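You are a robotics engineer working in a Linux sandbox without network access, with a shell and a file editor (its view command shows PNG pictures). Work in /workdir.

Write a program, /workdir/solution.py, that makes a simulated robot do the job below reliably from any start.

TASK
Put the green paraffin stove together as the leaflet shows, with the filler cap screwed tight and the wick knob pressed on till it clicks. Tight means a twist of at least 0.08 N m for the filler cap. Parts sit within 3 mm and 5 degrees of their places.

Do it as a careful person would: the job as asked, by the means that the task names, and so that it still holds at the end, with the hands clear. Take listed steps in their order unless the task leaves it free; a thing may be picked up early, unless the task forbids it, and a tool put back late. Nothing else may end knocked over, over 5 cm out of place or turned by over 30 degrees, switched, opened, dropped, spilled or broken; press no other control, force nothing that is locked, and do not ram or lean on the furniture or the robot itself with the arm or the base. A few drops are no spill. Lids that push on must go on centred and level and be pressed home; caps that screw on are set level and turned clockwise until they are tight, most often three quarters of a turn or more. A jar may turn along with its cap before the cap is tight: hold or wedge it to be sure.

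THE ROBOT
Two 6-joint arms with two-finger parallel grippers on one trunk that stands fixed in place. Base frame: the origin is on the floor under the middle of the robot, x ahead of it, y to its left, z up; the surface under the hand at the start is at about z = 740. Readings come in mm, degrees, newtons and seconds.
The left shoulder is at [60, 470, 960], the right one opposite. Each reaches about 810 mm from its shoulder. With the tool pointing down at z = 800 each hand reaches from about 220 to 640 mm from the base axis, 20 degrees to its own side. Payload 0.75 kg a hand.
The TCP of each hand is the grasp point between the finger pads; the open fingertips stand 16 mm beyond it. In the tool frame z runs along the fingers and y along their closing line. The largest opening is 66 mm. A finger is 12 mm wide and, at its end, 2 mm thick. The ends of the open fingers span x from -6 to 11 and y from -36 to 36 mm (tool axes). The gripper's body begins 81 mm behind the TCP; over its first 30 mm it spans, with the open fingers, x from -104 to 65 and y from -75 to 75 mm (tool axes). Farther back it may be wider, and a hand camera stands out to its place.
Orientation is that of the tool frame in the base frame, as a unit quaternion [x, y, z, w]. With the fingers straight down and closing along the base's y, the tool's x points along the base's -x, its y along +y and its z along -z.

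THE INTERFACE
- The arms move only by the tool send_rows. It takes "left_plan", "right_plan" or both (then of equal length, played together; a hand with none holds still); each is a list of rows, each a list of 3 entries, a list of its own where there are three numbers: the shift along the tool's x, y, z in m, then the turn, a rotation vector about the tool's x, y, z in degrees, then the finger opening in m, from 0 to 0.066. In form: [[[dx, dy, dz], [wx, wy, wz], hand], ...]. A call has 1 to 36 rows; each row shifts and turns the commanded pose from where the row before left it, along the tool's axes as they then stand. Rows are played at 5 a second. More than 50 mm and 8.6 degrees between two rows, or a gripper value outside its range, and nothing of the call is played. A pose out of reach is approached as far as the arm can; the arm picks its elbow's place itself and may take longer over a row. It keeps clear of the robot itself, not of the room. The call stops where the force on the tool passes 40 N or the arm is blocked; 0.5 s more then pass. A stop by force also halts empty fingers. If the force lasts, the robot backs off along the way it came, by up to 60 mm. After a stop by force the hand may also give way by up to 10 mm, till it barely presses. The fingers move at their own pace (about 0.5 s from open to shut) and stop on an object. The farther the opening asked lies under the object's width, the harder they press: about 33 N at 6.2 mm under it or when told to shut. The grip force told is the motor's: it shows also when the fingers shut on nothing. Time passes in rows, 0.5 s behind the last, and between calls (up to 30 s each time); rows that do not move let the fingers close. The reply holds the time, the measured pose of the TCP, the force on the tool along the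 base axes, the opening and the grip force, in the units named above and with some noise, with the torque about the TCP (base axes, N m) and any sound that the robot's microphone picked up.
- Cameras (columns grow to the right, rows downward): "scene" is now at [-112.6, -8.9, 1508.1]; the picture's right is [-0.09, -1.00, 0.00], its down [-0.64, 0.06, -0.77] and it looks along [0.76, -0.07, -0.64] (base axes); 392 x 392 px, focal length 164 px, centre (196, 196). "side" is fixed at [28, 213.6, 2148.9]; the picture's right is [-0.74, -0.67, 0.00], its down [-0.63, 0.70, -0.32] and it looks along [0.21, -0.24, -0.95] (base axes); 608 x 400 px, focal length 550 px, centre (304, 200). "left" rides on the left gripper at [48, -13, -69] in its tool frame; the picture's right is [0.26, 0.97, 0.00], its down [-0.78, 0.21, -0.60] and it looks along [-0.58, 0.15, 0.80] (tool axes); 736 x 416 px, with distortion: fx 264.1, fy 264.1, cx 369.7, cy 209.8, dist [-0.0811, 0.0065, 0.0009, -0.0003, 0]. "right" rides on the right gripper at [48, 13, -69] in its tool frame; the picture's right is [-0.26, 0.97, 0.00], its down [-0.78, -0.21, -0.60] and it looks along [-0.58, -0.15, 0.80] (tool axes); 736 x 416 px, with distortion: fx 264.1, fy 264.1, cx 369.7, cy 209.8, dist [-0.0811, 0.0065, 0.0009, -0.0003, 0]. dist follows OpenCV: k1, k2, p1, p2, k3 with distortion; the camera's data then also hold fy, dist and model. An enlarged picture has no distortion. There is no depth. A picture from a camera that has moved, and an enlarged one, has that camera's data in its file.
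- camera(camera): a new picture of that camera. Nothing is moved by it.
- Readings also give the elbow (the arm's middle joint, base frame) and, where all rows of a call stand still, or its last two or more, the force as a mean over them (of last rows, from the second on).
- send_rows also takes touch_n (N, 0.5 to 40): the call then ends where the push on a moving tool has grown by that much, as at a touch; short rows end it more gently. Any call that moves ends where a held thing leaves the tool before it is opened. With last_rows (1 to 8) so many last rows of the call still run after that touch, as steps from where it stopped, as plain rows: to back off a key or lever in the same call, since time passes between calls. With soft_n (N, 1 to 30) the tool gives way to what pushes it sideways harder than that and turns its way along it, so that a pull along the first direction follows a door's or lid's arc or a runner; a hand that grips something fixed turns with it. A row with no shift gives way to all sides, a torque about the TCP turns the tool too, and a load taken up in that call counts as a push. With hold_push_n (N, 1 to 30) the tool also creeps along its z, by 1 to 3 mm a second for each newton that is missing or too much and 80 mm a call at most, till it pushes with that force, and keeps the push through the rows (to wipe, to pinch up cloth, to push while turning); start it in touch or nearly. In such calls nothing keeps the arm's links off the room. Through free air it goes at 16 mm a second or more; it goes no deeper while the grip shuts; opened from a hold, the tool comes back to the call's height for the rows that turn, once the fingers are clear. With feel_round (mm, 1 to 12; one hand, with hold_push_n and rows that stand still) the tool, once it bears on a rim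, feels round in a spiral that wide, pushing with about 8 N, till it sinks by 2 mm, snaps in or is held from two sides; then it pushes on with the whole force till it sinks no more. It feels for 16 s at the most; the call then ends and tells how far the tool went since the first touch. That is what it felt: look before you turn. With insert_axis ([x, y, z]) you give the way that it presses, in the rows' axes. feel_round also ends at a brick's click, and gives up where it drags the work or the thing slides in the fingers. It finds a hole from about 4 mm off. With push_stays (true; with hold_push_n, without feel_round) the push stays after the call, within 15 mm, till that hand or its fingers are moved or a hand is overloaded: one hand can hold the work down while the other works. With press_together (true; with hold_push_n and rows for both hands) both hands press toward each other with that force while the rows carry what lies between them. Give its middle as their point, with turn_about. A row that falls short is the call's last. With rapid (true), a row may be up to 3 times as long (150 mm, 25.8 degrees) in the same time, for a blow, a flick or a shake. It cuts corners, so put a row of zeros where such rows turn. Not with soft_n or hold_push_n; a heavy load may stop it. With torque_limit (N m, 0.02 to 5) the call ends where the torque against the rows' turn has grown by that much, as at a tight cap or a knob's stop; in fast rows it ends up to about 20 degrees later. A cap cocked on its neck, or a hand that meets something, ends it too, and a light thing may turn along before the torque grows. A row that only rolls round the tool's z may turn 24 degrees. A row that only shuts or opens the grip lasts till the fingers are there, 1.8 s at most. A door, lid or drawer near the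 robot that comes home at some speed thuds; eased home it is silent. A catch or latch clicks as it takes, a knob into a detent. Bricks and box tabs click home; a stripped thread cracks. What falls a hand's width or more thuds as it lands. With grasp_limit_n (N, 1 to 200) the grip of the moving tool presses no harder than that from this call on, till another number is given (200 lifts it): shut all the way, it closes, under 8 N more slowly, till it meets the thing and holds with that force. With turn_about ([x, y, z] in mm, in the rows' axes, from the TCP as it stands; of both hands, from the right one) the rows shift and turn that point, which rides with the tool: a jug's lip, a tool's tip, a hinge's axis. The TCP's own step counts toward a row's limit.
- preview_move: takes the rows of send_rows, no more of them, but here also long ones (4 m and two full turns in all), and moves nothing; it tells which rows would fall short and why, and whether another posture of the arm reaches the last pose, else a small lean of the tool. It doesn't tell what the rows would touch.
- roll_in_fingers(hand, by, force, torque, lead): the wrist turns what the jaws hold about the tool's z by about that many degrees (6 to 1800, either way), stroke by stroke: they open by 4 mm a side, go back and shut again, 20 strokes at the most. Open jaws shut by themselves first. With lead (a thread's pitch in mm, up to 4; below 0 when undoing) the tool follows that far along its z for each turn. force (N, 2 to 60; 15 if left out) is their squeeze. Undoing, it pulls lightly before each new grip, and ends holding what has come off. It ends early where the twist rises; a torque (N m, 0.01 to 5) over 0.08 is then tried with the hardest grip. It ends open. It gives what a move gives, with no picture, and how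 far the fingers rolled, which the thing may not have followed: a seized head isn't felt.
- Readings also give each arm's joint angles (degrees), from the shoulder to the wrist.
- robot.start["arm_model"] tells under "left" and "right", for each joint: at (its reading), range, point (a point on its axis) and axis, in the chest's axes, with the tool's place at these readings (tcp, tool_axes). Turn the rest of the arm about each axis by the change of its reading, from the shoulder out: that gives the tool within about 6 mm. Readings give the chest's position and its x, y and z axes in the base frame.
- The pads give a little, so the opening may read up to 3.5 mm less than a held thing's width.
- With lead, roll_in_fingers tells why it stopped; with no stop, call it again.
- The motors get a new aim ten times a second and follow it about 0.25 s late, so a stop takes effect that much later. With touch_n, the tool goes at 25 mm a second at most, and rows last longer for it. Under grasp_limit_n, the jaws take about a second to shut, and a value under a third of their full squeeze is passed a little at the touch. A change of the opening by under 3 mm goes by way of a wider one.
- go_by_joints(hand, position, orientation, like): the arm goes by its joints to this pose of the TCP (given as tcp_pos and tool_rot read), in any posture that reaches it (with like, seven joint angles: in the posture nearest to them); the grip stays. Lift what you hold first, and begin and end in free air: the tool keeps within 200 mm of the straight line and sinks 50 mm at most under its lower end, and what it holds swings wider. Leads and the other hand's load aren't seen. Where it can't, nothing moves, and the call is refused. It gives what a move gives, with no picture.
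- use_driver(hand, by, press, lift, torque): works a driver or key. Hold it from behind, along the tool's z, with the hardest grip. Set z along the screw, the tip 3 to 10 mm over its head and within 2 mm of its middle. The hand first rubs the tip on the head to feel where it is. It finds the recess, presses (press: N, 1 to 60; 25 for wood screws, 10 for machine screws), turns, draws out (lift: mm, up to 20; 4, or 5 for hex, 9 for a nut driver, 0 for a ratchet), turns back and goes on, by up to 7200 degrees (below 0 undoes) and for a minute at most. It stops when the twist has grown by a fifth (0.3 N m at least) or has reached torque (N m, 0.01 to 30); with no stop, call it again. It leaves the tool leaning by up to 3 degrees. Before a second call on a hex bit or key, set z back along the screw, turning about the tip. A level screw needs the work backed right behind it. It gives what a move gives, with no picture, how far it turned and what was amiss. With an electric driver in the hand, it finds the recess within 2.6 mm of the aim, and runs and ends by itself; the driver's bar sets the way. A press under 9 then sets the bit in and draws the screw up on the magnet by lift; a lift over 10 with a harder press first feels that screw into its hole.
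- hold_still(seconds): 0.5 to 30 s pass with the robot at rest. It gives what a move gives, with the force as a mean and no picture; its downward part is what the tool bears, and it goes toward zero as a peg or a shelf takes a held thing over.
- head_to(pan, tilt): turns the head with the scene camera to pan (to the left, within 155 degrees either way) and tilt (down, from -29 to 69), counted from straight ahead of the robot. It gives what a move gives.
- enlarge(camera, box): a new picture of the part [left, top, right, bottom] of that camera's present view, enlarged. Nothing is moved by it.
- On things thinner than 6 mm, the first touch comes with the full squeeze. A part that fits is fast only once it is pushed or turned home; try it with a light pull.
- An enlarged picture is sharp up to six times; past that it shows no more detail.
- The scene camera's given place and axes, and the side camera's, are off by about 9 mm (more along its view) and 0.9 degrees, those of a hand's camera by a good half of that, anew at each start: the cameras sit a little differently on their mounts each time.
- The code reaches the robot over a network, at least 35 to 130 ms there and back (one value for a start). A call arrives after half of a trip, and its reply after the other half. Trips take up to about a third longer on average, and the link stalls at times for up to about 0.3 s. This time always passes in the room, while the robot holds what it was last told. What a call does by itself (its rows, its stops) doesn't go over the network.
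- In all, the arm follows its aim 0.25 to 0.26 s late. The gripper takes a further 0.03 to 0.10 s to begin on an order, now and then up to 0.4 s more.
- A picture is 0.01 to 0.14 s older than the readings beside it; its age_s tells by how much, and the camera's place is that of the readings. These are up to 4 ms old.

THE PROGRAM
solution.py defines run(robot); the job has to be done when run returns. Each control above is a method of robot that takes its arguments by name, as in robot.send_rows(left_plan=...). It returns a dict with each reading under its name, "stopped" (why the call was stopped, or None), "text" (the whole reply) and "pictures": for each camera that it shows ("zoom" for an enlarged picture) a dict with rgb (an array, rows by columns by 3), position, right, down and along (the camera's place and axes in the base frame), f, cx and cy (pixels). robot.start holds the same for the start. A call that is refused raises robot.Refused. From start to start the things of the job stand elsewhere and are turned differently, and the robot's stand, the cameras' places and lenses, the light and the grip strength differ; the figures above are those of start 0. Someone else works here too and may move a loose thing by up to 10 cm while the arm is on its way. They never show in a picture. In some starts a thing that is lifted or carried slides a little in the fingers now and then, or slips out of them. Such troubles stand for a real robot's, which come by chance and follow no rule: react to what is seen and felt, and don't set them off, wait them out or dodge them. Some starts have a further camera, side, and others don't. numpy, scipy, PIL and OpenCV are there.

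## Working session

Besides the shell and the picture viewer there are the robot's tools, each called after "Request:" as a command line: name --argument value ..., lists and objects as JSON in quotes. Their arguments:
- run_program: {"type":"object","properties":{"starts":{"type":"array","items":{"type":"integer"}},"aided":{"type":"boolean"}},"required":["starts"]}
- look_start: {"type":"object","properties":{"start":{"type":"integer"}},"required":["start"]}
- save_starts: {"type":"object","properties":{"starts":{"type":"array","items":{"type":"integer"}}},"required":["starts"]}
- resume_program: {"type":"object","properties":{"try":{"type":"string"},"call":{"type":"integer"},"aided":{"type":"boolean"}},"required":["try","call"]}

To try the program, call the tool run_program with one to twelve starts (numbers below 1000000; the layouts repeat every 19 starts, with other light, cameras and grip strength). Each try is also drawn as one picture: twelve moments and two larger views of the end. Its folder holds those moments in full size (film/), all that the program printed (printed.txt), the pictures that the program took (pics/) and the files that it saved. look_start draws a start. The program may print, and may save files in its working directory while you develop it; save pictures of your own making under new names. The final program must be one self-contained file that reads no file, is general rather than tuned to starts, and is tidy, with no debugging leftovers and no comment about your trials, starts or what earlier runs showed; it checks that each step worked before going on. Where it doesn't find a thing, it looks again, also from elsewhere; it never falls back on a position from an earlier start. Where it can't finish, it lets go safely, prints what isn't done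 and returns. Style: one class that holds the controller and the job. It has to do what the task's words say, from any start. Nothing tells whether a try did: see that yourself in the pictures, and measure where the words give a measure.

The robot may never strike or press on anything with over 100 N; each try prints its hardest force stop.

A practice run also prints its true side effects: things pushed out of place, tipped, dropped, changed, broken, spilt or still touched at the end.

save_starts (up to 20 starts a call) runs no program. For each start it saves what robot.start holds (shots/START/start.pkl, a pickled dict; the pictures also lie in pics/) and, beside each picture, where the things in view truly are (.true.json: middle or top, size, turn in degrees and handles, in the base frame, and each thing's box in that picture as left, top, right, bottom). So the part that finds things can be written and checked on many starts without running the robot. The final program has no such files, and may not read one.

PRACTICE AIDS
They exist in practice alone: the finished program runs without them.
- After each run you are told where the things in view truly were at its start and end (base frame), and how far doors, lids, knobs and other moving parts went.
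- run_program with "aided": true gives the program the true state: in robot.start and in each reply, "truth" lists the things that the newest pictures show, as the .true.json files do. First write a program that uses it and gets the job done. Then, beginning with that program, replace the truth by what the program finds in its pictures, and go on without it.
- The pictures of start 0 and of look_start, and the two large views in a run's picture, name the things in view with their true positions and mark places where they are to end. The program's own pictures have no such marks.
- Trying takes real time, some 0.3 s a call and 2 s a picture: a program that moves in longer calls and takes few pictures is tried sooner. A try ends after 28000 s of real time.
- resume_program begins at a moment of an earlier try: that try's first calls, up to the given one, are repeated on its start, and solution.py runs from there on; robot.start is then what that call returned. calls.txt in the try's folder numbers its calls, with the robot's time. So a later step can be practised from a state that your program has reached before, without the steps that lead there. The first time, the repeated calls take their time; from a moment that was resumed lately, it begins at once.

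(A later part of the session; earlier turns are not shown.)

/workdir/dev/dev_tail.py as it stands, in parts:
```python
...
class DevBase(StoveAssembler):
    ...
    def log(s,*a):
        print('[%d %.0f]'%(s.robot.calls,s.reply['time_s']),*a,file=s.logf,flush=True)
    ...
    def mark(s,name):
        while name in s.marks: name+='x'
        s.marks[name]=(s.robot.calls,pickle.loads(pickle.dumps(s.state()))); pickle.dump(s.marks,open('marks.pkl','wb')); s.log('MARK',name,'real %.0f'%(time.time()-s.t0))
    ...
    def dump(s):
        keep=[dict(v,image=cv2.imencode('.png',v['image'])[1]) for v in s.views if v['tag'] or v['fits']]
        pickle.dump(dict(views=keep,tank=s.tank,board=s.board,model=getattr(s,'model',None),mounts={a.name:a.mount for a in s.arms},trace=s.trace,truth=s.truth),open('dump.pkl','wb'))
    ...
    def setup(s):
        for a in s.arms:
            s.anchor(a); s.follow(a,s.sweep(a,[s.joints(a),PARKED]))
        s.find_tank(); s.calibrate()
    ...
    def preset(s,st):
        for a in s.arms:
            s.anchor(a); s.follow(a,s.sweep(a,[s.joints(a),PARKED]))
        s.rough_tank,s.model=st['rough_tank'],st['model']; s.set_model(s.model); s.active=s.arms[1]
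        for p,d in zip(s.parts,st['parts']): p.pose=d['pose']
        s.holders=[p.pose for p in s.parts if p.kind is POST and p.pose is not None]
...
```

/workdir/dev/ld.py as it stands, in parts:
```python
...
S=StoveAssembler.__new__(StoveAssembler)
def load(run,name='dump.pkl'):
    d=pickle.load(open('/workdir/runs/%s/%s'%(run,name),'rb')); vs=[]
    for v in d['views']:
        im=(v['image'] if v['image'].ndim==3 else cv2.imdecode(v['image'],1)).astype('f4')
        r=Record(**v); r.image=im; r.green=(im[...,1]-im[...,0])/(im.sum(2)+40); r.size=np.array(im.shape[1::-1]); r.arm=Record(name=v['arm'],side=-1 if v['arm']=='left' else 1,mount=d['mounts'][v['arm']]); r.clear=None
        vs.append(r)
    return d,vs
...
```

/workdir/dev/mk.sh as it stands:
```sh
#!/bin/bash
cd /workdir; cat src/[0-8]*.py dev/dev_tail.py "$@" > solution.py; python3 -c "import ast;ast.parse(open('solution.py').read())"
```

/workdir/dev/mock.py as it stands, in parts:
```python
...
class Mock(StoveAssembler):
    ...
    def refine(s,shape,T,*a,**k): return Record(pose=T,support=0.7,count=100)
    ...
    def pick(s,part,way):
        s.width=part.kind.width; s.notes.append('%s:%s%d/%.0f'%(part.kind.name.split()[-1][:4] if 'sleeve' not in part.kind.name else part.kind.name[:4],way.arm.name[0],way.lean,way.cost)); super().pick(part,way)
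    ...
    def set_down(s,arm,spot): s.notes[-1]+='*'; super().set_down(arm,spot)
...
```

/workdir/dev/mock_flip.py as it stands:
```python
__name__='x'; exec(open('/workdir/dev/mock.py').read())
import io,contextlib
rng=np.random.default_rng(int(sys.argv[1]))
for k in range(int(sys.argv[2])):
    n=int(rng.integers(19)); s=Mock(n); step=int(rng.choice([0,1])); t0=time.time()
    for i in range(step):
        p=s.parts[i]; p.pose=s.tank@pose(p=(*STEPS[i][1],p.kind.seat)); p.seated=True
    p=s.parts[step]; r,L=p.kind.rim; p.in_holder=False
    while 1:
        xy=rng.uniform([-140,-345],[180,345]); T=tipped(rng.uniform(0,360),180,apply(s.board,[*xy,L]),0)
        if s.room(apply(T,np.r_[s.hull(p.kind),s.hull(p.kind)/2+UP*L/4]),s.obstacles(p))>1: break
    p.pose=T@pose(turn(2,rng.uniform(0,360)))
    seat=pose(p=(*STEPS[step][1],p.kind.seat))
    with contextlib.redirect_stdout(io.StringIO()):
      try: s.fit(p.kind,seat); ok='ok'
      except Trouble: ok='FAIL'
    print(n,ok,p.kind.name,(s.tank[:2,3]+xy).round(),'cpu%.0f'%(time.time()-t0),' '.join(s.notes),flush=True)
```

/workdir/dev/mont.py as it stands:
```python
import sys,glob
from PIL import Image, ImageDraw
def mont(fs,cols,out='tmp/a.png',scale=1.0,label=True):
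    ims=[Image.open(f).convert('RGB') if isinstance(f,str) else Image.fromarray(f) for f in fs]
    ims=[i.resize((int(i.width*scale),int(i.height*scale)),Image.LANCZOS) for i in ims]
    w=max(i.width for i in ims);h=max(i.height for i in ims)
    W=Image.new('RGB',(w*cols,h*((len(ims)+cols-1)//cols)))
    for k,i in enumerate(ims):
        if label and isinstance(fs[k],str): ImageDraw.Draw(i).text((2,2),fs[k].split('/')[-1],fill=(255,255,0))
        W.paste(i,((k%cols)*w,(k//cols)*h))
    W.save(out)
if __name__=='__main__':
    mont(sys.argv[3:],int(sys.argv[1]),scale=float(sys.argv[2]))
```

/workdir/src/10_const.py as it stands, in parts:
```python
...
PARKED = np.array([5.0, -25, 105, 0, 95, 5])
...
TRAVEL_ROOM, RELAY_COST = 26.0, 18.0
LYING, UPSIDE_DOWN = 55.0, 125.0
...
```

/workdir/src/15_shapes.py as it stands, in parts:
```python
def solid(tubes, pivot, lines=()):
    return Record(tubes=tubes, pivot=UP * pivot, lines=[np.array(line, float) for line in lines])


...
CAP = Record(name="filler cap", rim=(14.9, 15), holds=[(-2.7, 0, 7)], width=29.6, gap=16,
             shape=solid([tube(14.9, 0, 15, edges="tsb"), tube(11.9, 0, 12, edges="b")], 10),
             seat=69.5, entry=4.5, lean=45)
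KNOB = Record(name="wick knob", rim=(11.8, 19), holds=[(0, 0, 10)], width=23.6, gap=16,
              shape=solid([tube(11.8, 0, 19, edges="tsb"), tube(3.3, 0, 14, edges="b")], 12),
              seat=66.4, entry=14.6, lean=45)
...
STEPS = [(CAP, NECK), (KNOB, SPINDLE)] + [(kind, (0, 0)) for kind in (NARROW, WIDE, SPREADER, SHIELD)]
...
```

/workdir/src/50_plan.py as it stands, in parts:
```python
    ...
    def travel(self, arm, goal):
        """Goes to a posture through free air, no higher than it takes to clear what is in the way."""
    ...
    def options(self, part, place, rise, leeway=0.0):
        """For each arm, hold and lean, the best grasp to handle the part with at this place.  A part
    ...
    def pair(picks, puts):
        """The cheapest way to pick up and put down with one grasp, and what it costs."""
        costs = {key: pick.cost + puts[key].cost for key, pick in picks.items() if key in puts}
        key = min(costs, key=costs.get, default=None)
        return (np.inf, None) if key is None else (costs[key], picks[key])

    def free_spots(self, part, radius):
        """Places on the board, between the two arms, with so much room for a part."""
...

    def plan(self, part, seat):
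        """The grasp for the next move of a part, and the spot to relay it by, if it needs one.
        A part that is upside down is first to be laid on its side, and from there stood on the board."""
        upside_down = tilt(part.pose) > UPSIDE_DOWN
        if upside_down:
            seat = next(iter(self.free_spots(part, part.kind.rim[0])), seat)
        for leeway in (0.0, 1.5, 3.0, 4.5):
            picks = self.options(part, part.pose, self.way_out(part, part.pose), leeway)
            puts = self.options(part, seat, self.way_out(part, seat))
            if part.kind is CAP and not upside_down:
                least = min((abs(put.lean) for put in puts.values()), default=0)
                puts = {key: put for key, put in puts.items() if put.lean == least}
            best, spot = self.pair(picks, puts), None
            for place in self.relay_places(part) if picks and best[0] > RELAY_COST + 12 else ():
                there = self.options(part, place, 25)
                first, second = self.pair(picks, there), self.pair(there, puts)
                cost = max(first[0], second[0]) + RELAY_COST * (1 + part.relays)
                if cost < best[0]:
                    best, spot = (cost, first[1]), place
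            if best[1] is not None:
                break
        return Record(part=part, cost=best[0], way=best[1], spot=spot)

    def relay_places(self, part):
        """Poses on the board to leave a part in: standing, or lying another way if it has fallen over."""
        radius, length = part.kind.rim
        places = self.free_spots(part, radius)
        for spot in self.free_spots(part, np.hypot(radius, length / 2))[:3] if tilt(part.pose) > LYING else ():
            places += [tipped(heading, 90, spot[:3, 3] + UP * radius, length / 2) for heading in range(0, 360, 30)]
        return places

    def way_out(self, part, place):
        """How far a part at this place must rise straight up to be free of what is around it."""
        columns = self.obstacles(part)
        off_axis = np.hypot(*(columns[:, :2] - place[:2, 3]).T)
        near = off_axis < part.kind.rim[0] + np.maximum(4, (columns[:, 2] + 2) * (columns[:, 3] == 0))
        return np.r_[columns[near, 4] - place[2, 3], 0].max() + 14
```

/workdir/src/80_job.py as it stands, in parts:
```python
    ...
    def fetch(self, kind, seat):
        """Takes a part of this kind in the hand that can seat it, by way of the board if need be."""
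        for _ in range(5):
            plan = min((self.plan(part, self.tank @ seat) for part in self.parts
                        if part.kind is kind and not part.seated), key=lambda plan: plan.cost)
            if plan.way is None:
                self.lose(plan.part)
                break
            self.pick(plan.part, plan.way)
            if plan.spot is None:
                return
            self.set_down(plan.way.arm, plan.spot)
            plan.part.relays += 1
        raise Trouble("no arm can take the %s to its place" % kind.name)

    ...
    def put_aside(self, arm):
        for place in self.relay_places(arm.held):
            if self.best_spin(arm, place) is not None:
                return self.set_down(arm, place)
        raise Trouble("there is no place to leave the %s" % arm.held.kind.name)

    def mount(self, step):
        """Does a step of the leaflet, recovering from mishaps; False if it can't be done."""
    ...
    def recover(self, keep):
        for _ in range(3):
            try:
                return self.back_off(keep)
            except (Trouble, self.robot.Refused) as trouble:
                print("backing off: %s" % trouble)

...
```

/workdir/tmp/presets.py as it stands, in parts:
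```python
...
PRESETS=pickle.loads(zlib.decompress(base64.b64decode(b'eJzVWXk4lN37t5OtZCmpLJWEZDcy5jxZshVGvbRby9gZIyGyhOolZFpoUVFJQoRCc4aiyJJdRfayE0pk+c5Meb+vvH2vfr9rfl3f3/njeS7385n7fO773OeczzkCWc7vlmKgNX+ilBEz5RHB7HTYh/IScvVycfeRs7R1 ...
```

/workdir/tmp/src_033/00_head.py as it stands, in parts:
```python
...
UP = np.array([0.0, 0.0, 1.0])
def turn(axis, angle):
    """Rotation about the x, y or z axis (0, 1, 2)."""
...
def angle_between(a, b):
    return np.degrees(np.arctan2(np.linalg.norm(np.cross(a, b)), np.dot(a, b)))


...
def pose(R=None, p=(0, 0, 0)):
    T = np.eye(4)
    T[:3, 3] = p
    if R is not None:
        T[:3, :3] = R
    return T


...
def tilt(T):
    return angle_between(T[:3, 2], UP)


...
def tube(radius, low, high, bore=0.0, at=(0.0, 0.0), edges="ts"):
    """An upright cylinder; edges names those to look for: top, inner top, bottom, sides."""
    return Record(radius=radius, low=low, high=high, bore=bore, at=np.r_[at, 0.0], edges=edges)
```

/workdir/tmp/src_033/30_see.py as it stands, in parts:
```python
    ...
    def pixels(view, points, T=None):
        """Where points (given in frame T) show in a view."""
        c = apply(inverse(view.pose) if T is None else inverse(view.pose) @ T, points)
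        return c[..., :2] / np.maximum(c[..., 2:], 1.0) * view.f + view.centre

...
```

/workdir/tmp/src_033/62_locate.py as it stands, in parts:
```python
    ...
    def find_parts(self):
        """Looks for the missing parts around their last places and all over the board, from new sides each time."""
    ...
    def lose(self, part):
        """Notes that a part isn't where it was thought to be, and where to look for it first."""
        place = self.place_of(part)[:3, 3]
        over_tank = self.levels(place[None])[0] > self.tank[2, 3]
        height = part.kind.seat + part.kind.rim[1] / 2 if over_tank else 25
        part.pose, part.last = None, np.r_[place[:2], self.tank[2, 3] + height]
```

```bash
cd /workdir; python3 - <<'E'
p='src/50_plan.py'; s=open(p).read()
a=s.index('    def plan(self, part, seat):'); b=s.index('    def relay_places')
s=s[:a]+'''    def plan(self, part, seat):
        """The grasp for the next move of a part, and the spot to relay it by, if it needs one."""
        puts, relays = self.options(part, seat, self.way_out(part, seat)), None
        if part.kind is CAP:
            least = min((abs(put.lean) for put in puts.values()), default=0)
            puts = {key: put for key, put in puts.items() if put.lean == least}
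        for leeway in (0.0, 1.5, 3.0, 4.5):
            picks = self.options(part, part.pose, self.way_out(part, part.pose), leeway)
            best, spot = self.pair(picks, puts), None
            if picks and best[0] > RELAY_COST + 12:
                relays = relays or self.relays(part, puts)
                for relay in relays:
                    cost, way = self.pair(picks, relay.options)
                    cost = max(cost, relay.onward) + RELAY_COST * (1 + part.relays)
                    if cost < best[0]:
                        best, spot = (cost, way), relay.place
            if best[1] is not None:
                break
        return Record(part=part, cost=best[0], way=best[1], spot=spot)

    def relays(self, part, puts):
        """The places to relay a part by, and what it costs from each to its seat; a part that has
        fallen over may need further relays to be turned the right way up."""
        relays = [Record(place=place, options=self.options(part, place, 25)) for place in self.relay_places(part)]
        for relay in relays:
            relay.onward = self.pair(relay.options, puts)[0]
        for _, relay, other in product(range(2 * (tilt(part.pose) > LYING)), relays, relays):
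            cost = max(self.pair(relay.options, other.options)[0], other.onward) + RELAY_COST
            relay.onward = min(relay.onward, cost)
        return relays

'''+s[b:]
open(p,'w').write(s)
E
for i in 1 2; do (OMP_NUM_THREADS=1 timeout 550 python3 dev/mock_flip.py $i 10 > tmp/flip$i.txt 2>&1 &) ; done; sleep 300; cat tmp/flip[12].txt
```

```text
8 ok wick knob [ 589. -126.] cpu25 knob:r145/49* knob:r-60/20(e81)
16 FAIL filler cap [600.  57.] cpu8 !!no arm can take the filler cap to its place
16 ok wick knob [507.   3.] cpu16 knob:r140/31* knob:r-45/18(e62)
2 ok filler cap [490. 502.] cpu25 cap:l140/15* cap:l90/11* cap:l-40/24* cap:l0/8(e93)
5 ok wick knob [ 374. -114.] cpu20 knob:r140/16* knob:r-45/18(e56)
5 ok filler cap [485. 311.] cpu21 cap:l140/17* cap:r50/14* cap:l0/5(e93)
8 ok filler cap [368. 355.] cpu21 cap:l140/17* cap:r-40/27* cap:l0/10(e93)
18 ok wick knob [382. 191.] cpu26 knob:l140/16* knob:l90/5* knob:r-55/9(e92)
16 ok filler cap [486. -36.] cpu23 cap:r140/19* cap:r50/15* cap:r0/3* cap:l0/3(e83)
4 ok wick knob [552. -31.] cpu28 knob:r140/26* knob:l-85/27* knob:l-45/19(e59)
15 ok filler cap [431. 337.] cpu26 cap:l140/13* cap:l90/4* cap:l-40/23* cap:l0/5(e83)
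15 ok wick knob [473. 237.] cpu23 knob:l140/21* knob:l-90/5* knob:l-45/19(e54)
17 ok wick knob [533.  -5.] cpu20 knob:r145/39* knob:r-65/12(e73)
10 ok wick knob [668. 144.] cpu16 knob:l-130/28* knob:r-55/20(e56)
8 FAIL filler cap [550. 119.] cpu22 !!no arm can take the filler cap to its place
14 ok wick knob [ 354. -156.] cpu21 knob:r-130/23* knob:r-50/20(e52)
11 FAIL filler cap [572. 201.] cpu24 !!no arm can take the filler cap to its place
14 FAIL wick knob [530.  56.] cpu13 !!no arm can take the wick knob to its place
9 ok filler cap [528.   3.] cpu20 cap:l145/18* cap:l50/15* cap:l0/4(e109)
7 ok filler cap [546. 472.] cpu27 cap:l140/32* cap:r-90/10* cap:r50/15* cap:l15/5* cap:l0/4(e82)
```

```bash
cd /workdir; pkill -f mock_flip; cat > dev/e13.py <<'E'
class Flip(DevBase):
    blind=False
    def check_ends(s,part,view):
        if s.blind: return
        s.log('ENDS',part.kind.name,'slant %.0f'%angle_between(part.pose[:3, 2], view.pose[:3, 3] - part.pose[:3, 3]))
        super().check_ends(part,view)
def run(robot):
    key=np.array([v for a in('left','right') for v in robot.start['pictures'][a]['position']])
    n=next((n for n,p in PRESETS.items() if np.abs(key-p['key']).max()<0.5),None)
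    s=Flip(robot); s.log('preset',n)
    try:
        if n is None: s.setup()
        else: s.preset(PRESETS[n])
        s.drawing=1; s.verbose=0
        s.find_parts(); s.blind=True
        for p in s.parts[:2]:
            p.pose=p.pose@pose(turn(1,180),UP*p.kind.rim[1])
            for attempt in range(3):
                try:
                    s.find_parts()
                    spot=s.free_spots(p,p.kind.rim[0])[0]
                    kind=p.kind; 
                    for _ in range(4):
                        puts=s.options(p,spot,25); picks=s.options(p,p.pose,25)
                        cost,way=s.pair(picks,puts); to=spot
                        if way is None:
                            cost,way,to=min(((max(s.pair(picks,r.options)[0],r.onward),s.pair(picks,r.options)[1],r.place) for r in s.relays(p,puts)),key=lambda x:x[0])
                        s.pick(p,way); s.set_down(way.arm,to)
                        if to is spot: break
                    break
                except Trouble as t:
                    s.log('TROUBLE',t); s.recover(False)
        s.blind=False; s.mark('flipped')
        for step in range(2):
            if not s.mount(step): print('FAILED',step); break
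        s.travel(s.active,PARKED)
    except Exception: print(traceback.format_exc()[-700:]); s.log(traceback.format_exc())
    s.dump()
E
dev/mk.sh tmp/presets.py dev/e13.py; python3 -c "
import pickle,base64,numpy as np
exec(open('/workdir/tmp/presets.py').read()); print(sorted(PRESETS))"
```

```text
[0, 3, 7, 9, 12]
```

Request:
run_program --starts '[3,9]' --aided true

```text
start 3: the program ran to its end; ended at 219 s after 132 calls; force stops 0; side effects: none; picture: runs/034_start3/film.png
truly, at the start (base frame, mm): narrow burner sleeve middle [570.0, 147.0, 791.0], turned 177.0 degrees; wide burner sleeve middle [307.0, 249.0, 789.0], turned 1.0 degrees; flame spreader middle [429.0, -161.0, 764.0], turned 108.0 degrees; heat shield middle [567.0, -140.0, 791.0], turned 171.0 degrees; stove post middle [330.0, -245.0, 808.0], turned -90.0 degrees; stove post middle [385.0, -245.0, 808.0], turned -90.0 degrees; stove post middle [440.0, -245.0, 808.0], turned -90.0 degrees; pot support middle [509.0, 374.0, 763.0], turned -56.0 degrees; filler cap middle [360.0, -129.0, 759.0], turned 96.0 degrees; wick knob middle [521.0, -236.0, 761.0], turned 94.0 degrees; stove tank middle [425.0, 70.0, 796.0], turned -90.0 degrees; stove work board middle [445.0, 70.0, 756.0], turned -90.0 degrees
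truly, at the end (base frame, mm): narrow burner sleeve middle [570.0, 147.0, 791.0], turned 177.0 degrees; wide burner sleeve middle [307.0, 249.0, 789.0], turned 1.0 degrees; flame spreader middle [429.0, -161.0, 764.0], turned 108.0 degrees; heat shield middle [567.0, -140.0, 791.0], turned 171.0 degrees; stove post middle [330.0, -245.0, 808.0], turned -90.0 degrees; stove post middle [385.0, -245.0, 808.0], turned -90.0 degrees; stove post middle [440.0, -245.0, 808.0], turned -90.0 degrees; pot support middle [509.0, 374.0, 763.0], turned -56.0 degrees; filler cap middle [298.0, -50.0, 759.0], turned 5.0 degrees; wick knob middle [301.0, 10.0, 764.0], turned -173.0 degrees; stove tank middle [425.0, 70.0, 796.0], turned -90.0 degrees; stove work board middle [445.0, 70.0, 756.0], turned -90.0 degrees
Traceback (most recent call last):
  File "solution.py", line 1858, in run
    s.pick(p,way); s.set_down(way.arm,to)
    ~~~~~~^^^^^^^
  File "solution.py", line 1790, in pick
    s.log('PICK',part.kind.name,way.arm.name,apply(way.grasp,PAD),way.lean,"cant %.0f"%np.degrees(np.arcsin(way.grasp[2,1])),'at',part.pose[:3,3],'tilt %.0f cost %.0f'%(tilt(part.pose),way.cost)); super().pick(part,way); a=way.arm
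                                ^^^^^^^
AttributeError: 'NoneType' object has no attribute 'arm'

start 9: the program ran to its end; ended at 7 s after 4 calls; force stops 0; side effects: none; picture: runs/034_start9/film.png
truly, at the start (base frame, mm): narrow burner sleeve middle [624.0, 293.0, 791.0], turned -159.0 degrees; wide burner sleeve middle [380.0, 487.0, 789.0], turned 125.0 degrees; flame spreader middle [329.0, -66.0, 764.0], turned -84.0 degrees; heat shield middle [594.0, 40.0, 791.0], turned 178.0 degrees; stove post middle [380.0, -45.0, 808.0], turned -90.0 degrees; stove post middle [435.0, -45.0, 808.0], turned -90.0 degrees; stove post middle [490.0, -45.0, 808.0], turned -90.0 degrees; pot support middle [562.0, 568.0, 763.0], turned 26.0 degrees; filler cap middle [624.0, 219.0, 759.0], turned 110.0 degrees; wick knob middle [330.0, 105.0, 761.0], turned 39.0 degrees; stove tank middle [475.0, 270.0, 796.0], turned -90.0 degrees; stove work board middle [495.0, 270.0, 756.0], turned -90.0 degrees
truly, at the end (base frame, mm): narrow burner sleeve middle [624.0, 293.0, 791.0], turned -159.0 degrees; wide burner sleeve middle [380.0, 487.0, 789.0], turned 125.0 degrees; flame spreader middle [329.0, -66.0, 764.0], turned -84.0 degrees; heat shield middle [594.0, 40.0, 791.0], turned 178.0 degrees; stove post middle [380.0, -45.0, 808.0], turned -90.0 degrees; stove post middle [435.0, -45.0, 808.0], turned -90.0 degrees; stove post middle [490.0, -45.0, 808.0], turned -90.0 degrees; pot support middle [562.0, 568.0, 763.0], turned 26.0 degrees; filler cap middle [624.0, 219.0, 759.0], turned 110.0 degrees; wick knob middle [330.0, 105.0, 761.0], turned 39.0 degrees; stove tank middle [475.0, 270.0, 796.0], turned -90.0 degrees
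Traceback (most recent call last):
  File "solution.py", line 1858, in run
    s.pick(p,way); s.set_down(way.arm,to)
    ~~~~~~^^^^^^^
  File "solution.py", line 1790, in pick
    s.log('PICK',part.kind.name,way.arm.name,apply(way.grasp,PAD),way.lean,"cant %.0f"%np.degrees(np.arcsin(way.grasp[2,1])),'at',part.pose[:3,3],'tilt %.0f cost %.0f'%(tilt(part.pose),way.cost)); super().pick(part,way); a=way.arm
                                ^^^^^^^
AttributeError: 'NoneType' object has no attribute 'arm'
```

```bash
cd /workdir; for r in 3 9; do echo == $r; grep -vE "step miss|MARK" runs/034_start$r/log.txt | cut -c1-170 | tail -42; done
```

```text
== 3
[0 0] preset 3
[4 8] PICK filler cap right [-1.81  2.01  7.  ] 145 cant 0 at [ 365.45 -132.9   766.5 ] tilt 180 cost 16
[6 25] fit CAP pic 6 sup 0.45/109 d [-0.5  0.2  0.9  0.1 -0.6  0. ] tilt 179.4
[13 34] fit CAP pic 13 sup 0.46/105 d [-0.5 -0.   0.1  0.   0.   0. ] tilt 179.4
[25 45] held CAP pic 25 sup 0.43/96 d [ 0.1 -0.2 -0.5  0.2  0.1  0. ] tilt 179.3
[25 45] picked width 28.7 33.4 grip [ 9.93 -0.01  9.91]
[25 45] RELAY [308.37 -59.18 766.4 ] [-0.5   0.87  0.  ]
[27 55] held CAP pic 27 sup 0.45/97 d [-0.1 -0.  -0.1  0.   0.  -0. ] tilt 90.5
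[31 60] SINK from [-0.07  0.09  3.5 ] to [ 1.28  0.16 -0.57] F [-4.8, -5.1, 7.7]
[38 68] PICK filler cap right [-1.81  2.    7.  ] 90 cant 0 at [309.65 -59.01 765.84] tilt 90 cost 5
[40 81] fit CAP pic 40 sup 0.56/113 d [-1.7 -0.5 -0.5 -0.2  0.3 -0. ] tilt 89.8
[47 88] fit CAP pic 47 sup 0.56/113 d [ 0.3  0.2 -0.   0.   0.  -0. ] tilt 89.8
[59 98] held CAP pic 59 sup 0.52/100 d [-0.  -0.1  0.6  0.3 -0.1  0. ] tilt 90.2
[59 98] picked width 28.7 33.3 grip [ 9.18 -0.02 14.36]
[59 98] RELAY [ 296.91 -100.68  766.4 ] [1. 0. 0.]
[61 108] held CAP pic 61 sup 0.54/101 d [ 0.2 -0.1 -0.1  1.1  1.6 -0. ] tilt 91.9
[65 113] SINK from [-2.07 -1.77  1.29] to [-1.62  0.41 -0.24] F [-1.1, -3.6, 7.2]
[73 122] PICK filler cap right [-1.81  2.    7.  ] 50 cant 0 at [ 295.3  -100.27  766.17] tilt 90 cost 18
[75 126] fit CAP pic 75 sup 0.88/75 d [-1.  -0.5  0.3  0.1  0.   0. ] tilt 90.1
[82 133] fit CAP pic 82 sup 0.85/75 d [ 0.  -0.  -0.2 -0.1  0.   0. ] tilt 90.0
[87 137] held CAP pic 87 sup 0.88/57 d [ 0.  -0.  -0.1  0.1  0.2  0. ] tilt 90.5
[87 137] picked width 28.4 32.9 grip [ 6.56  0.02 21.14]
[87 137] RELAY [302.83 -54.45 751.5 ] [0. 0. 1.]
[90 148] held CAP pic 90 sup 0.88/57 d [ 0.  -0.1 -0.  -0.1 -0.   0. ] tilt 0.4
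[95 153] SINK from [-0.46  0.39  2.95] to [-0.11  1.18 -0.12] F [-6.1, -5.5, 6.0]
[102 161] PICK wick knob right [ 0.  0. 10.] -130 cant 0 at [ 526.45 -239.9   770.5 ] tilt 180 cost 25
[104 176] fit KNOB pic 104 sup 0.50/99 d [ 0.6  1.   0.4  0.1 -0.5 -0. ] tilt 179.4
[111 185] fit KNOB pic 111 sup 0.65/100 d [-0.1 -0.1  0.  -0.   0.1 -0. ] tilt 179.5
[117 190] held KNOB pic 117 sup 0.59/92 d [ 0.  -0.2 -1.   0.1  0.2 -0. ] tilt 179.7
[117 190] picked width 22.9 32.9 grip [-4.87 -0.15  7.84]
[117 190] RELAY [303.34  -3.71 763.3 ] [0. 1. 0.]
[120 206] held KNOB pic 120 sup 0.57/92 d [ 0.1  0.   0.  -0.1  0.   0. ] tilt 90.0
[125 211] SINK from [-0.14 -0.51  2.47] to [0.57 0.23 0.16] F [-6.0, -10.2, 10.4]
[132 219] Traceback (most recent call last):
  File "solution.py", line 1858, in run
    s.pick(p,way); s.set_down(way.arm,to)
    ~~~~~~^^^^^^^
  File "solution.py", line 1790, in pick
    s.log('PICK',part.kind.name,way.arm.name,apply(way.grasp,PAD),way.lean,"cant %.0f"%np.degrees(np.arcsin(way.grasp[2,1])),'at',part.pose[:3,3],'tilt %.0f cost %.0f'%(t
                                ^^^^^^^
AttributeError: 'NoneType' object has no attribute 'arm'

== 9
wall 10:14:30
[0 0] preset 9
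[4 7] Traceback (most recent call last):
  File "solution.py", line 1858, in run
    s.pick(p,way); s.set_down(way.arm,to)
    ~~~~~~^^^^^^^
  File "solution.py", line 1790, in pick
    s.log('PICK',part.kind.name,way.arm.name,apply(way.grasp,PAD),way.lean,"cant %.0f"%np.degrees(np.arcsin(way.grasp[2,1])),'at',part.pose[:3,3],'tilt %.0f cost %.0f'%(t
                                ^^^^^^^
AttributeError: 'NoneType' object has no attribute 'arm'
```

```bash
cd /workdir; python3 - <<'E'
p='dev/e13.py'; s=open(p).read()
a=s.index("                    spot=s.free_spots"); b=s.index("                    break\n                except")
s=s[:a]+'''                    for _ in range(5):
                        if tilt(p.pose)<5: break
                        plan=s.plan(p,s.tank@pose(p=(*STEPS[int(p.kind is KNOB)][1],p.kind.seat)))
                        if plan.way is None: s.log('NO WAY'); s.lose(p); break
                        s.pick(p,plan.way)
                        if plan.spot is None: s.put_aside(plan.way.arm)
                        else: s.set_down(plan.way.arm,plan.spot)
'''+s[b:]
open(p,'w').write(s)
E
dev/mk.sh tmp/presets.py dev/e13.py
```

```text
(no output)
```

Request:
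run_program --starts '[3,0,7,12]' --aided true

```text
start 3: the program ran to its end; ended at 1445 s after 1066 calls; force stops 0; side effects: none; picture: runs/035_start3/film.png
truly, at the start (base frame, mm): narrow burner sleeve middle [570.0, 147.0, 791.0], turned 177.0 degrees; wide burner sleeve middle [307.0, 249.0, 789.0], turned 1.0 degrees; flame spreader middle [429.0, -161.0, 764.0], turned 108.0 degrees; heat shield middle [567.0, -140.0, 791.0], turned 171.0 degrees; stove post middle [330.0, -245.0, 808.0], turned -90.0 degrees; stove post middle [385.0, -245.0, 808.0], turned -90.0 degrees; stove post middle [440.0, -245.0, 808.0], turned -90.0 degrees; pot support middle [509.0, 374.0, 763.0], turned -56.0 degrees; filler cap middle [360.0, -129.0, 759.0], turned 96.0 degrees; wick knob middle [521.0, -236.0, 761.0], turned 94.0 degrees; stove tank middle [425.0, 70.0, 796.0], turned -90.0 degrees; stove work board middle [445.0, 70.0, 756.0], turned -90.0 degrees
truly, at the end (base frame, mm): narrow burner sleeve middle [570.0, 147.0, 791.0], turned 177.0 degrees; wide burner sleeve middle [307.0, 249.0, 789.0], turned 1.0 degrees; flame spreader middle [429.0, -161.0, 764.0], turned 108.0 degrees; heat shield middle [567.0, -140.0, 791.0], turned 171.0 degrees; stove post middle [330.0, -245.0, 808.0], turned -90.0 degrees; stove post middle [385.0, -245.0, 808.0], turned -90.0 degrees; stove post middle [440.0, -245.0, 808.0], turned -90.0 degrees; pot support middle [509.0, 374.0, 763.0], turned -56.0 degrees; filler cap middle [342.0, 73.0, 823.0], turned -5.0 degrees; wick knob middle [464.0, -3.0, 828.0], turned -2.0 degrees
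filler cap: the filler cap lies the other way round
The filler cap is tight at 0.25 N m.
wick knob: the wick knob won't go in
wick knob: the wick knob won't go in
wick knob: the wick knob lies the other way round
The wick knob is pressed home; its click was heard.

start 0: the program ran to its end; ended at 283 s after 165 calls; force stops 0; side effects: none; picture: runs/035_start0/film.png
truly, at the start (base frame, mm): narrow burner sleeve middle [353.0, 226.0, 791.0], turned -135.0 degrees; wide burner sleeve middle [344.0, 310.0, 789.0], turned -172.0 degrees; flame spreader middle [573.0, -147.0, 764.0], turned -104.0 degrees; heat shield middle [557.0, -292.0, 791.0], turned 112.0 degrees; stove post middle [330.0, -345.0, 808.0], turned -90.0 degrees; stove post middle [385.0, -345.0, 808.0], turned -90.0 degrees; stove post middle [440.0, -345.0, 808.0], turned -90.0 degrees; pot support middle [527.0, 206.0, 763.0], turned 7.0 degrees; filler cap middle [282.0, -330.0, 759.0], turned -73.0 degrees; wick knob middle [392.0, -376.0, 761.0], turned 85.0 degrees; stove tank middle [425.0, -30.0, 796.0], turned -90.0 degrees; stove work board middle [445.0, -30.0, 756.0], turned -90.0 degrees
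truly, at the end (base frame, mm): narrow burner sleeve middle [353.0, 226.0, 791.0], turned -135.0 degrees; wide burner sleeve middle [344.0, 310.0, 789.0], turned -172.0 degrees; flame spreader middle [573.0, -147.0, 764.0], turned -104.0 degrees; heat shield middle [557.0, -292.0, 791.0], turned 112.0 degrees; stove post middle [330.0, -345.0, 808.0], turned -90.0 degrees; stove post middle [385.0, -345.0, 808.0], turned -90.0 degrees; stove post middle [440.0, -345.0, 808.0], turned -90.0 degrees; pot support middle [527.0, 206.0, 763.0], turned 7.0 degrees; filler cap middle [342.0, -29.0, 823.0], turned 150.0 degrees; wick knob middle [466.0, -101.0, 828.0], turned 42.0 degrees
The filler cap is tight at 0.17 N m.
The wick knob is pressed home; its click was heard.

start 7: the program ran to its end; ended at 1165 s after 714 calls; force stops 0; side effects: none; picture: runs/035_start7/film.png
truly, at the start (base frame, mm): narrow burner sleeve middle [677.0, 289.0, 791.0], turned 17.0 degrees; wide burner sleeve middle [405.0, 430.0, 789.0], turned 18.0 degrees; flame spreader middle [552.0, -67.0, 764.0], turned -98.0 degrees; heat shield middle [666.0, -33.0, 791.0], turned 108.0 degrees; stove post middle [430.0, -145.0, 808.0], turned -90.0 degrees; stove post middle [485.0, -145.0, 808.0], turned -90.0 degrees; stove post middle [540.0, -145.0, 808.0], turned -90.0 degrees; pot support middle [562.0, 469.0, 763.0], turned 165.0 degrees; filler cap middle [388.0, -26.0, 759.0], turned -122.0 degrees; wick knob middle [647.0, -135.0, 761.0], turned 178.0 degrees; stove tank middle [525.0, 170.0, 796.0], turned -90.0 degrees; stove work board middle [545.0, 170.0, 756.0], turned -90.0 degrees
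truly, at the end (base frame, mm): narrow burner sleeve middle [677.0, 289.0, 791.0], turned 17.0 degrees; wide burner sleeve middle [405.0, 430.0, 789.0], turned 18.0 degrees; flame spreader middle [552.0, -67.0, 764.0], turned -99.0 degrees; heat shield middle [666.0, -33.0, 791.0], turned 108.0 degrees; stove post middle [430.0, -145.0, 808.0], turned -90.0 degrees; stove post middle [485.0, -145.0, 808.0], turned -90.0 degrees; stove post middle [540.0, -145.0, 808.0], turned -90.0 degrees; pot support middle [562.0, 469.0, 763.0], turned 165.0 degrees; filler cap middle [444.0, 172.0, 823.0], turned -104.0 degrees; wick knob middle [567.0, 98.0, 828.0], turned 119.0 degrees
filler cap: the filler cap lies the other way round
The filler cap is tight at 0.18 N m.
wick knob: the wick knob lies the other way round
The wick knob is pressed home; its click was heard.

start 12: the program ran to its end; ended at 577 s after 360 calls; force stops 0; side effects: none; picture: runs/035_start12/film.png
truly, at the start (base frame, mm): narrow burner sleeve middle [380.0, 190.0, 791.0], turned 83.0 degrees; wide burner sleeve middle [517.0, 179.0, 789.0], turned -97.0 degrees; flame spreader middle [326.0, 55.0, 764.0], turned 91.0 degrees; heat shield middle [547.0, -159.0, 791.0], turned -172.0 degrees; stove post middle [380.0, -295.0, 808.0], turned -90.0 degrees; stove post middle [435.0, -295.0, 808.0], turned -90.0 degrees; stove post middle [490.0, -295.0, 808.0], turned -90.0 degrees; pot support middle [589.0, 328.0, 763.0], turned 91.0 degrees; filler cap middle [448.0, -154.0, 759.0], turned 106.0 degrees; wick knob middle [435.0, -258.0, 761.0], turned -79.0 degrees; stove tank middle [475.0, 20.0, 796.0], turned -90.0 degrees; stove work board middle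 [495.0, 20.0, 756.0], turned -90.0 degrees
truly, at the end (base frame, mm): narrow burner sleeve middle [380.0, 190.0, 791.0], turned 83.0 degrees; wide burner sleeve middle [517.0, 179.0, 789.0], turned -97.0 degrees; flame spreader middle [326.0, 55.0, 764.0], turned 91.0 degrees; heat shield middle [547.0, -159.0, 791.0], turned -172.0 degrees; stove post middle [380.0, -295.0, 808.0], turned -90.0 degrees; stove post middle [435.0, -295.0, 808.0], turned -90.0 degrees; stove post middle [490.0, -295.0, 808.0], turned -90.0 degrees; pot support middle [589.0, 328.0, 763.0], turned 91.0 degrees; filler cap middle [392.0, 23.0, 823.0], turned 106.0 degrees; wick knob middle [512.0, -53.0, 828.0], turned 58.0 degrees
truly, parts that move: yellow box inner wall turns from 90 (shut) to 0 (open) degrees: 0 at the start, 0 to 0 on the way, 0 at the end; yellow box front wall turns from 90 (shut) to 0 (open) degrees: -0 at the start, -0 to -0 on the way, -0 at the end
filler cap: the filler cap lies the other way round
The filler cap is tight at 0.13 N m.
The wick knob is pressed home; its click was heard.
```

```bash
cd /workdir; for r in 3 7 12; do echo == $r; grep -E "PICK|TROUBLE|LOCATE|RELAY|HOME|ENDS|fit other|NO WAY|MARK flipped" runs/035_start$r/log.txt | cut -c1-150 | sed -n '/MARK flipped/,$p'; done
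```

```text
== 3
[256 469] MARK flipped real 805
[256 469] PICK filler cap right [-2.64 -0.56  7.  ] 0 cant 0 at [398.18 -90.62 751.57] tilt 0 cost 3
[258 478] ENDS filler cap slant 17
[258 478] fit other pic 258 sup 0.72/38 d [-0.2 -0.  -0.1 -0.  -0.  -0. ] tilt 180.0
[258 478] TROUBLE the filler cap lies the other way round
[265 485] PICK filler cap right [-2.45 -1.14  7.  ] -130 cant 0 at [398.21 -91.34 766.87] tilt 180 cost 30
[267 502] ENDS filler cap slant 120
[267 502] fit other pic 267 sup 0.84/38 d [ 0.1 -0.  -0.1  0.1 -0.1 -0. ] tilt 179.4
[288 521] RELAY [304.88  -0.18 766.4 ] [0. 1. 0.]
[303 547] PICK filler cap right [2.7 0.  8.5] 90 cant 0 at [306.58   1.37 766.65] tilt 90 cost 28
[305 563] ENDS filler cap slant 104
[305 563] fit other pic 305 sup 0.80/38 d [ 0.  -0.  -0.  -0.  -0.1 -0. ] tilt 90.1
[320 576] RELAY [ 296.81 -124.68  766.4 ] [1. 0. 0.]
[333 596] PICK filler cap right [-2.7  0.   7. ] -40 cant 0 at [ 296.36 -124.66  766.26] tilt 90 cost 26
[335 612] ENDS filler cap slant 33
[335 612] fit other pic 335 sup 0.00/38 d [ 0.  0. -0. -0.  0. -0.] tilt 89.9
[351 627] RELAY [ 302.52 -126.45  751.5 ] [0. 0. 1.]
[365 649] PICK filler cap right [-1.35  2.34  7.  ] 0 cant 0 at [ 303.39 -124.56  751.41] tilt 0 cost 3
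[367 655] ENDS filler cap slant 16
[367 655] fit other pic 367 sup 0.00/38 d [ 0.  0.  0. -0.  0.  0.] tilt 179.7
[380 668] RELAY [303.09   5.54 751.5 ] [0. 0. 1.]
[395 692] PICK filler cap left [ 0.83 -2.57  7.  ] 0 cant 0 at [304.74   6.22 751.9 ] tilt 0 cost 5
[399 711] ENDS filler cap slant 18
[399 711] fit other pic 399 sup 0.00/38 d [ 0. -0. -0.  0.  0. -0.] tilt 179.9
[429 742] HOME True clicked False [-0.87 -0.34  0.14]
[525 869] PICK wick knob right [ 0.  0. 10.] 90 cant 0 at [293.67 -53.76 763.86] tilt 90 cost 4
[528 887] ENDS wick knob slant 104
[528 887] fit other pic 528 sup 0.00/26 d [ 0.  0. -0.  0.  0.  0.] tilt 91.6
[546 906] RELAY [294.65 -97.46 763.3 ] [ 0.87 -0.5   0.  ]
[560 925] PICK wick knob right [ 0.  0. 10.] -45 cant 0 at [295.17 -96.87 763.26] tilt 90 cost 19
[562 941] ENDS wick knob slant 38
[562 941] fit other pic 562 sup 0.19/26 d [ 0.2  0.  -0.1  0.  -0.   0. ] tilt 88.1
[771 1111] TROUBLE the wick knob won't go in
[953 1255] TROUBLE the wick knob won't go in
[959 1262] RELAY [299.98   2.46 751.5 ] [0. 0. 1.]
[975 1294] PICK wick knob right [ 0.  0. 10.] 15 cant 0 at [302.72   3.6  752.56] tilt 0 cost 6
[977 1299] ENDS wick knob slant 27
[977 1299] fit other pic 977 sup 0.58/26 d [ 0.4 -0.2  0.3  0.  -0.   0. ] tilt 179.7
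[977 1299] TROUBLE the wick knob lies the other way round
[984 1307] PICK wick knob right [ 0.  0. 10.] 140 cant 0 at [302.01   3.79 771.78] tilt 180 cost 24
[986 1325] ENDS wick knob slant 164
[986 1325] fit other pic 986 sup 0.60/26 d [ 0.1 -0.1  0.   0.   0.   0. ] tilt 179.4
[1000 1340] RELAY [307.83 -62.43 763.3 ] [-0.5   0.87  0.  ]
[1014 1368] PICK wick knob right [ 0.  0. 10.] -60 cant 0 at [307.95 -62.12 762.78] tilt 90 cost 13
[1017 1388] ENDS wick knob slant 47
[1017 1388] fit other pic 1017 sup 0.00/26 d [-0.  0. -0. -0. -0. -0.] tilt 90.6
[1058 1432] HOME True clicked True [-0.98 -2.52  0.8 ]
== 7
[289 506] MARK flipped real 827
[289 506] PICK filler cap left [ 2.47 -1.1   7.  ] 15 cant 0 at [396.68 -45.69 752.45] tilt 0 cost 5
[291 512] ENDS filler cap slant 29
[291 512] fit other pic 291 sup 0.66/38 d [ 0.1  0.  -0.1 -0.   0.  -0. ] tilt 179.7
[291 512] TROUBLE the filler cap lies the other way round
[298 520] PICK filler cap right [-2.39  1.26  7.  ] 140 cant 0 at [395.25 -44.83 767.42] tilt 180 cost 19
[301 542] ENDS filler cap slant 162
[301 542] fit other pic 301 sup 0.76/38 d [ 0.  -0.1 -0.   0.  -0.  -0. ] tilt 179.8
[320 560] RELAY [391.04 -43.93 767.48] [1. 0. 0.]
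[335 588] PICK filler cap right [-2.33  1.37  7.  ] 80 cant 0 at [391.31 -42.49 767.25] tilt 90 cost 6
[337 598] ENDS filler cap slant 97
[337 598] fit other pic 337 sup 0.98/38 d [-0.  -0.   0.   0.1  0.1 -0. ] tilt 89.9
[349 611] RELAY [465.74  -7.44 767.48] [-1.  0.  0.]
[364 637] PICK filler cap right [-2.46  1.11  7.  ] 50 cant 0 at [465.44  -7.57 767.26] tilt 90 cost 16
[366 646] ENDS filler cap slant 73
[366 646] fit other pic 366 sup 0.05/38 d [ 0.  0.  0.  0. -0. -0.] tilt 92.4
[381 661] RELAY [396.77 -45.72 752.58] [0. 0. 1.]
[395 688] PICK filler cap left [-1.81  2.01  7.  ] 15 cant 0 at [396.7  -46.53 752.42] tilt 0 cost 6
[398 702] ENDS filler cap slant 28
[398 702] fit other pic 398 sup 0.00/38 d [ 0.  0.  0. -0.  0.  0.] tilt 179.8
[412 716] RELAY [395.79  74.27 752.58] [0. 0. 1.]
[427 740] PICK filler cap left [ 0.28 -2.69  7.  ] 0 cant 0 at [395.32  73.83 752.48] tilt 0 cost 5
[429 749] ENDS filler cap slant 18
[429 749] fit other pic 429 sup 0.00/38 d [-0. -0.  0.  0. -0.  0.] tilt 179.7
[468 796] HOME True clicked False [-0.36 -0.94 -0.61]
[591 954] PICK wick knob left [ 0.  0. 10.] 20 cant 0 at [393.48  21.96 753.93] tilt 0 cost 5
[593 958] ENDS wick knob slant 30
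[593 958] fit other pic 593 sup 0.38/26 d [ 0.2 -0.4  0.3 -0.  -0.  -0. ] tilt 179.7
[593 958] TROUBLE the wick knob lies the other way round
[599 965] PICK wick knob right [ 0.  0. 10.] -130 cant 0 at [392.77  22.67 773.25] tilt 180 cost 24
[602 988] ENDS wick knob slant 118
[602 988] fit other pic 602 sup 0.33/26 d [ 0.1 -0.2  0.3 -0.   0.  -0. ] tilt 179.6
[621 1008] RELAY [387.13   2.53 764.38] [1. 0. 0.]
[635 1034] PICK wick knob right [ 0.  0. 10.] 90 cant 0 at [387.93   3.22 764.97] tilt 90 cost 12
[637 1048] ENDS wick knob slant 100
[637 1048] fit other pic 637 sup 0.37/26 d [ 0.  -0.1  0.2 -0.   0.  -0. ] tilt 87.7
[651 1064] RELAY [397.02 -54.97 764.38] [0. 1. 0.]
[664 1087] PICK wick knob left [ 0.  0. 10.] -45 cant 0 at [397.96 -54.5  764.85] tilt 90 cost 19
[667 1105] ENDS wick knob slant 33
[667 1105] fit other pic 667 sup 0.00/26 d [0. 0. 0. 0. 0. 0.] tilt 92.2
[706 1150] HOME True clicked True [ 0.7  -0.64  1.44]
== 12
[90 161] MARK flipped real 324
[90 161] PICK filler cap right [-0.83 -2.57  7.  ] 5 cant 0 at [ 349.82 -144.87  751.61] tilt 0 cost 4
[92 181] ENDS filler cap slant 23
[92 181] fit other pic 92 sup 0.72/38 d [-0.1  0.  -0.1 -0.  -0.  -0. ] tilt 179.5
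[92 181] TROUBLE the filler cap lies the other way round
[98 188] PICK filler cap right [2.42 1.19 7.  ] 140 cant 0 at [ 349.83 -144.85  766.35] tilt 180 cost 17
[100 205] ENDS filler cap slant 164
[100 205] fit other pic 100 sup 0.69/38 d [-0.1 -0.  -0.   0.   0.  -0. ] tilt 179.2
[113 216] RELAY [ 354.5  -151.17  766.81] [-0.5   0.87  0.  ]
[127 239] PICK filler cap right [2.47 1.09 7.  ] 50 cant 0 at [ 353.25 -150.87  766.46] tilt 90 cost 15
[129 252] ENDS filler cap slant 75
[129 252] fit other pic 129 sup 0.37/38 d [ 0.1  0.  -0.4  0.   0.1  0. ] tilt 90.0
[146 268] RELAY [ 348.98 -146.47  751.91] [0. 0. 1.]
[160 289] PICK filler cap right [ 0.83 -2.57  7.  ] 5 cant 0 at [ 350.56 -145.57  751.45] tilt 0 cost 4
[162 297] ENDS filler cap slant 23
[162 297] fit other pic 162 sup 0.01/38 d [-0. -0.  0.  0. -0.  0.] tilt 179.8
[181 314] RELAY [347.76  -2.48 751.91] [0. 0. 1.]
[196 338] PICK filler cap left [ 0.83 -2.57  7.  ] 0 cant 0 at [347.4   -2.91 752.34] tilt 0 cost 8
[199 354] ENDS filler cap slant 19
[199 354] fit other pic 199 sup 0.00/38 d [0. 0. 0. 0. 0. 0.] tilt 179.9
[228 394] HOME True clicked False [-0.57 -0.58 -0.81]
[305 505] PICK wick knob right [ 0.  0. 10.] 20 cant 0 at [ 437.35 -254.87  751.87] tilt 0 cost 10
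[308 517] ENDS wick knob slant 33
[308 517] fit other pic 308 sup 0.01/26 d [-0.  0.  0.  0.  0. -0.] tilt 179.9
[352 564] HOME True clicked True [-0.9  -0.07  0.31]
```

```bash
cd /workdir; cat > tmp/k4.py <<'E'
exec(open('/workdir/dev/ld.py').read())
ims=[]
for run,ns in (('035_start3',(528,562,977,986)),('035_start7',(593,602,637,667))):
    d,vs=load(run)
    for v in vs:
        if v.n in ns:
            f=[f for f in v.fits if f['name']=='KNOB'][0]; T=f['pose']
            u=S.pixels(v,np.array([[0,0,9.5]]),T)[0].astype(int)
            h=int(v.f*20/np.linalg.norm(T[:3,3]-v.pose[:3,3]))
            im=np.clip(v.image*1.6,0,255).astype('u1')
            im=cv2.getRectSubPix(im,(2*h,2*h),(float(u[0]),float(u[1])))
            ims.append(cv2.resize(im,(330,330),interpolation=cv2.INTER_CUBIC))
            out=[]
            for E in (T,T@pose(turn(1,180),UP*19)):
                if angle_between(E[:3,2],v.pose[:3,3]-E[:3,3])>90:
                    for r in (2.7,3.0,3.3,3.6,3.9,4.2,4.6,5):
                        out.append('%.1f:%.2f'%(r,S.refine(solid([tube(r,0,14,edges='b')],0),E,[v],E,[0.5]*6,(1,0.6)).support))
            print(run,v.n,h,out)
cv2.imwrite('/workdir/tmp/a.png',np.vstack([np.hstack(ims[:4]),np.hstack(ims[4:])])[...,::-1])
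E
python3 tmp/k4.py
```

```text
035_start3 528 169 ['2.7:0.00', '3.0:0.00', '3.3:0.00', '3.6:0.01', '3.9:0.00', '4.2:0.00', '4.6:0.00', '5.0:0.01']
035_start3 562 122 ['2.7:0.24', '3.0:0.28', '3.3:0.21', '3.6:0.36', '3.9:0.49', '4.2:0.64', '4.6:0.26', '5.0:0.02']
035_start3 977 139 ['2.7:0.37', '3.0:0.53', '3.3:0.59', '3.6:0.39', '3.9:0.42', '4.2:0.61', '4.6:0.21', '5.0:0.02']
035_start3 986 185 ['2.7:0.38', '3.0:0.73', '3.3:0.62', '3.6:0.39', '3.9:0.44', '4.2:0.59', '4.6:0.21', '5.0:0.14']
035_start7 593 133 ['2.7:0.27', '3.0:0.63', '3.3:0.38', '3.6:0.38', '3.9:0.53', '4.2:0.84', '4.6:0.14', '5.0:0.07']
035_start7 602 136 ['2.7:0.05', '3.0:0.30', '3.3:0.33', '3.6:0.43', '3.9:0.72', '4.2:0.78', '4.6:0.32', '5.0:0.25']
035_start7 637 172 ['2.7:0.28', '3.0:0.33', '3.3:0.36', '3.6:0.49', '3.9:0.75', '4.2:0.85', '4.6:0.48', '5.0:0.24']
035_start7 667 120 ['2.7:0.00', '3.0:0.00', '3.3:0.00', '3.6:0.00', '3.9:0.00', '4.2:0.00', '4.6:0.00', '5.0:0.00']
```

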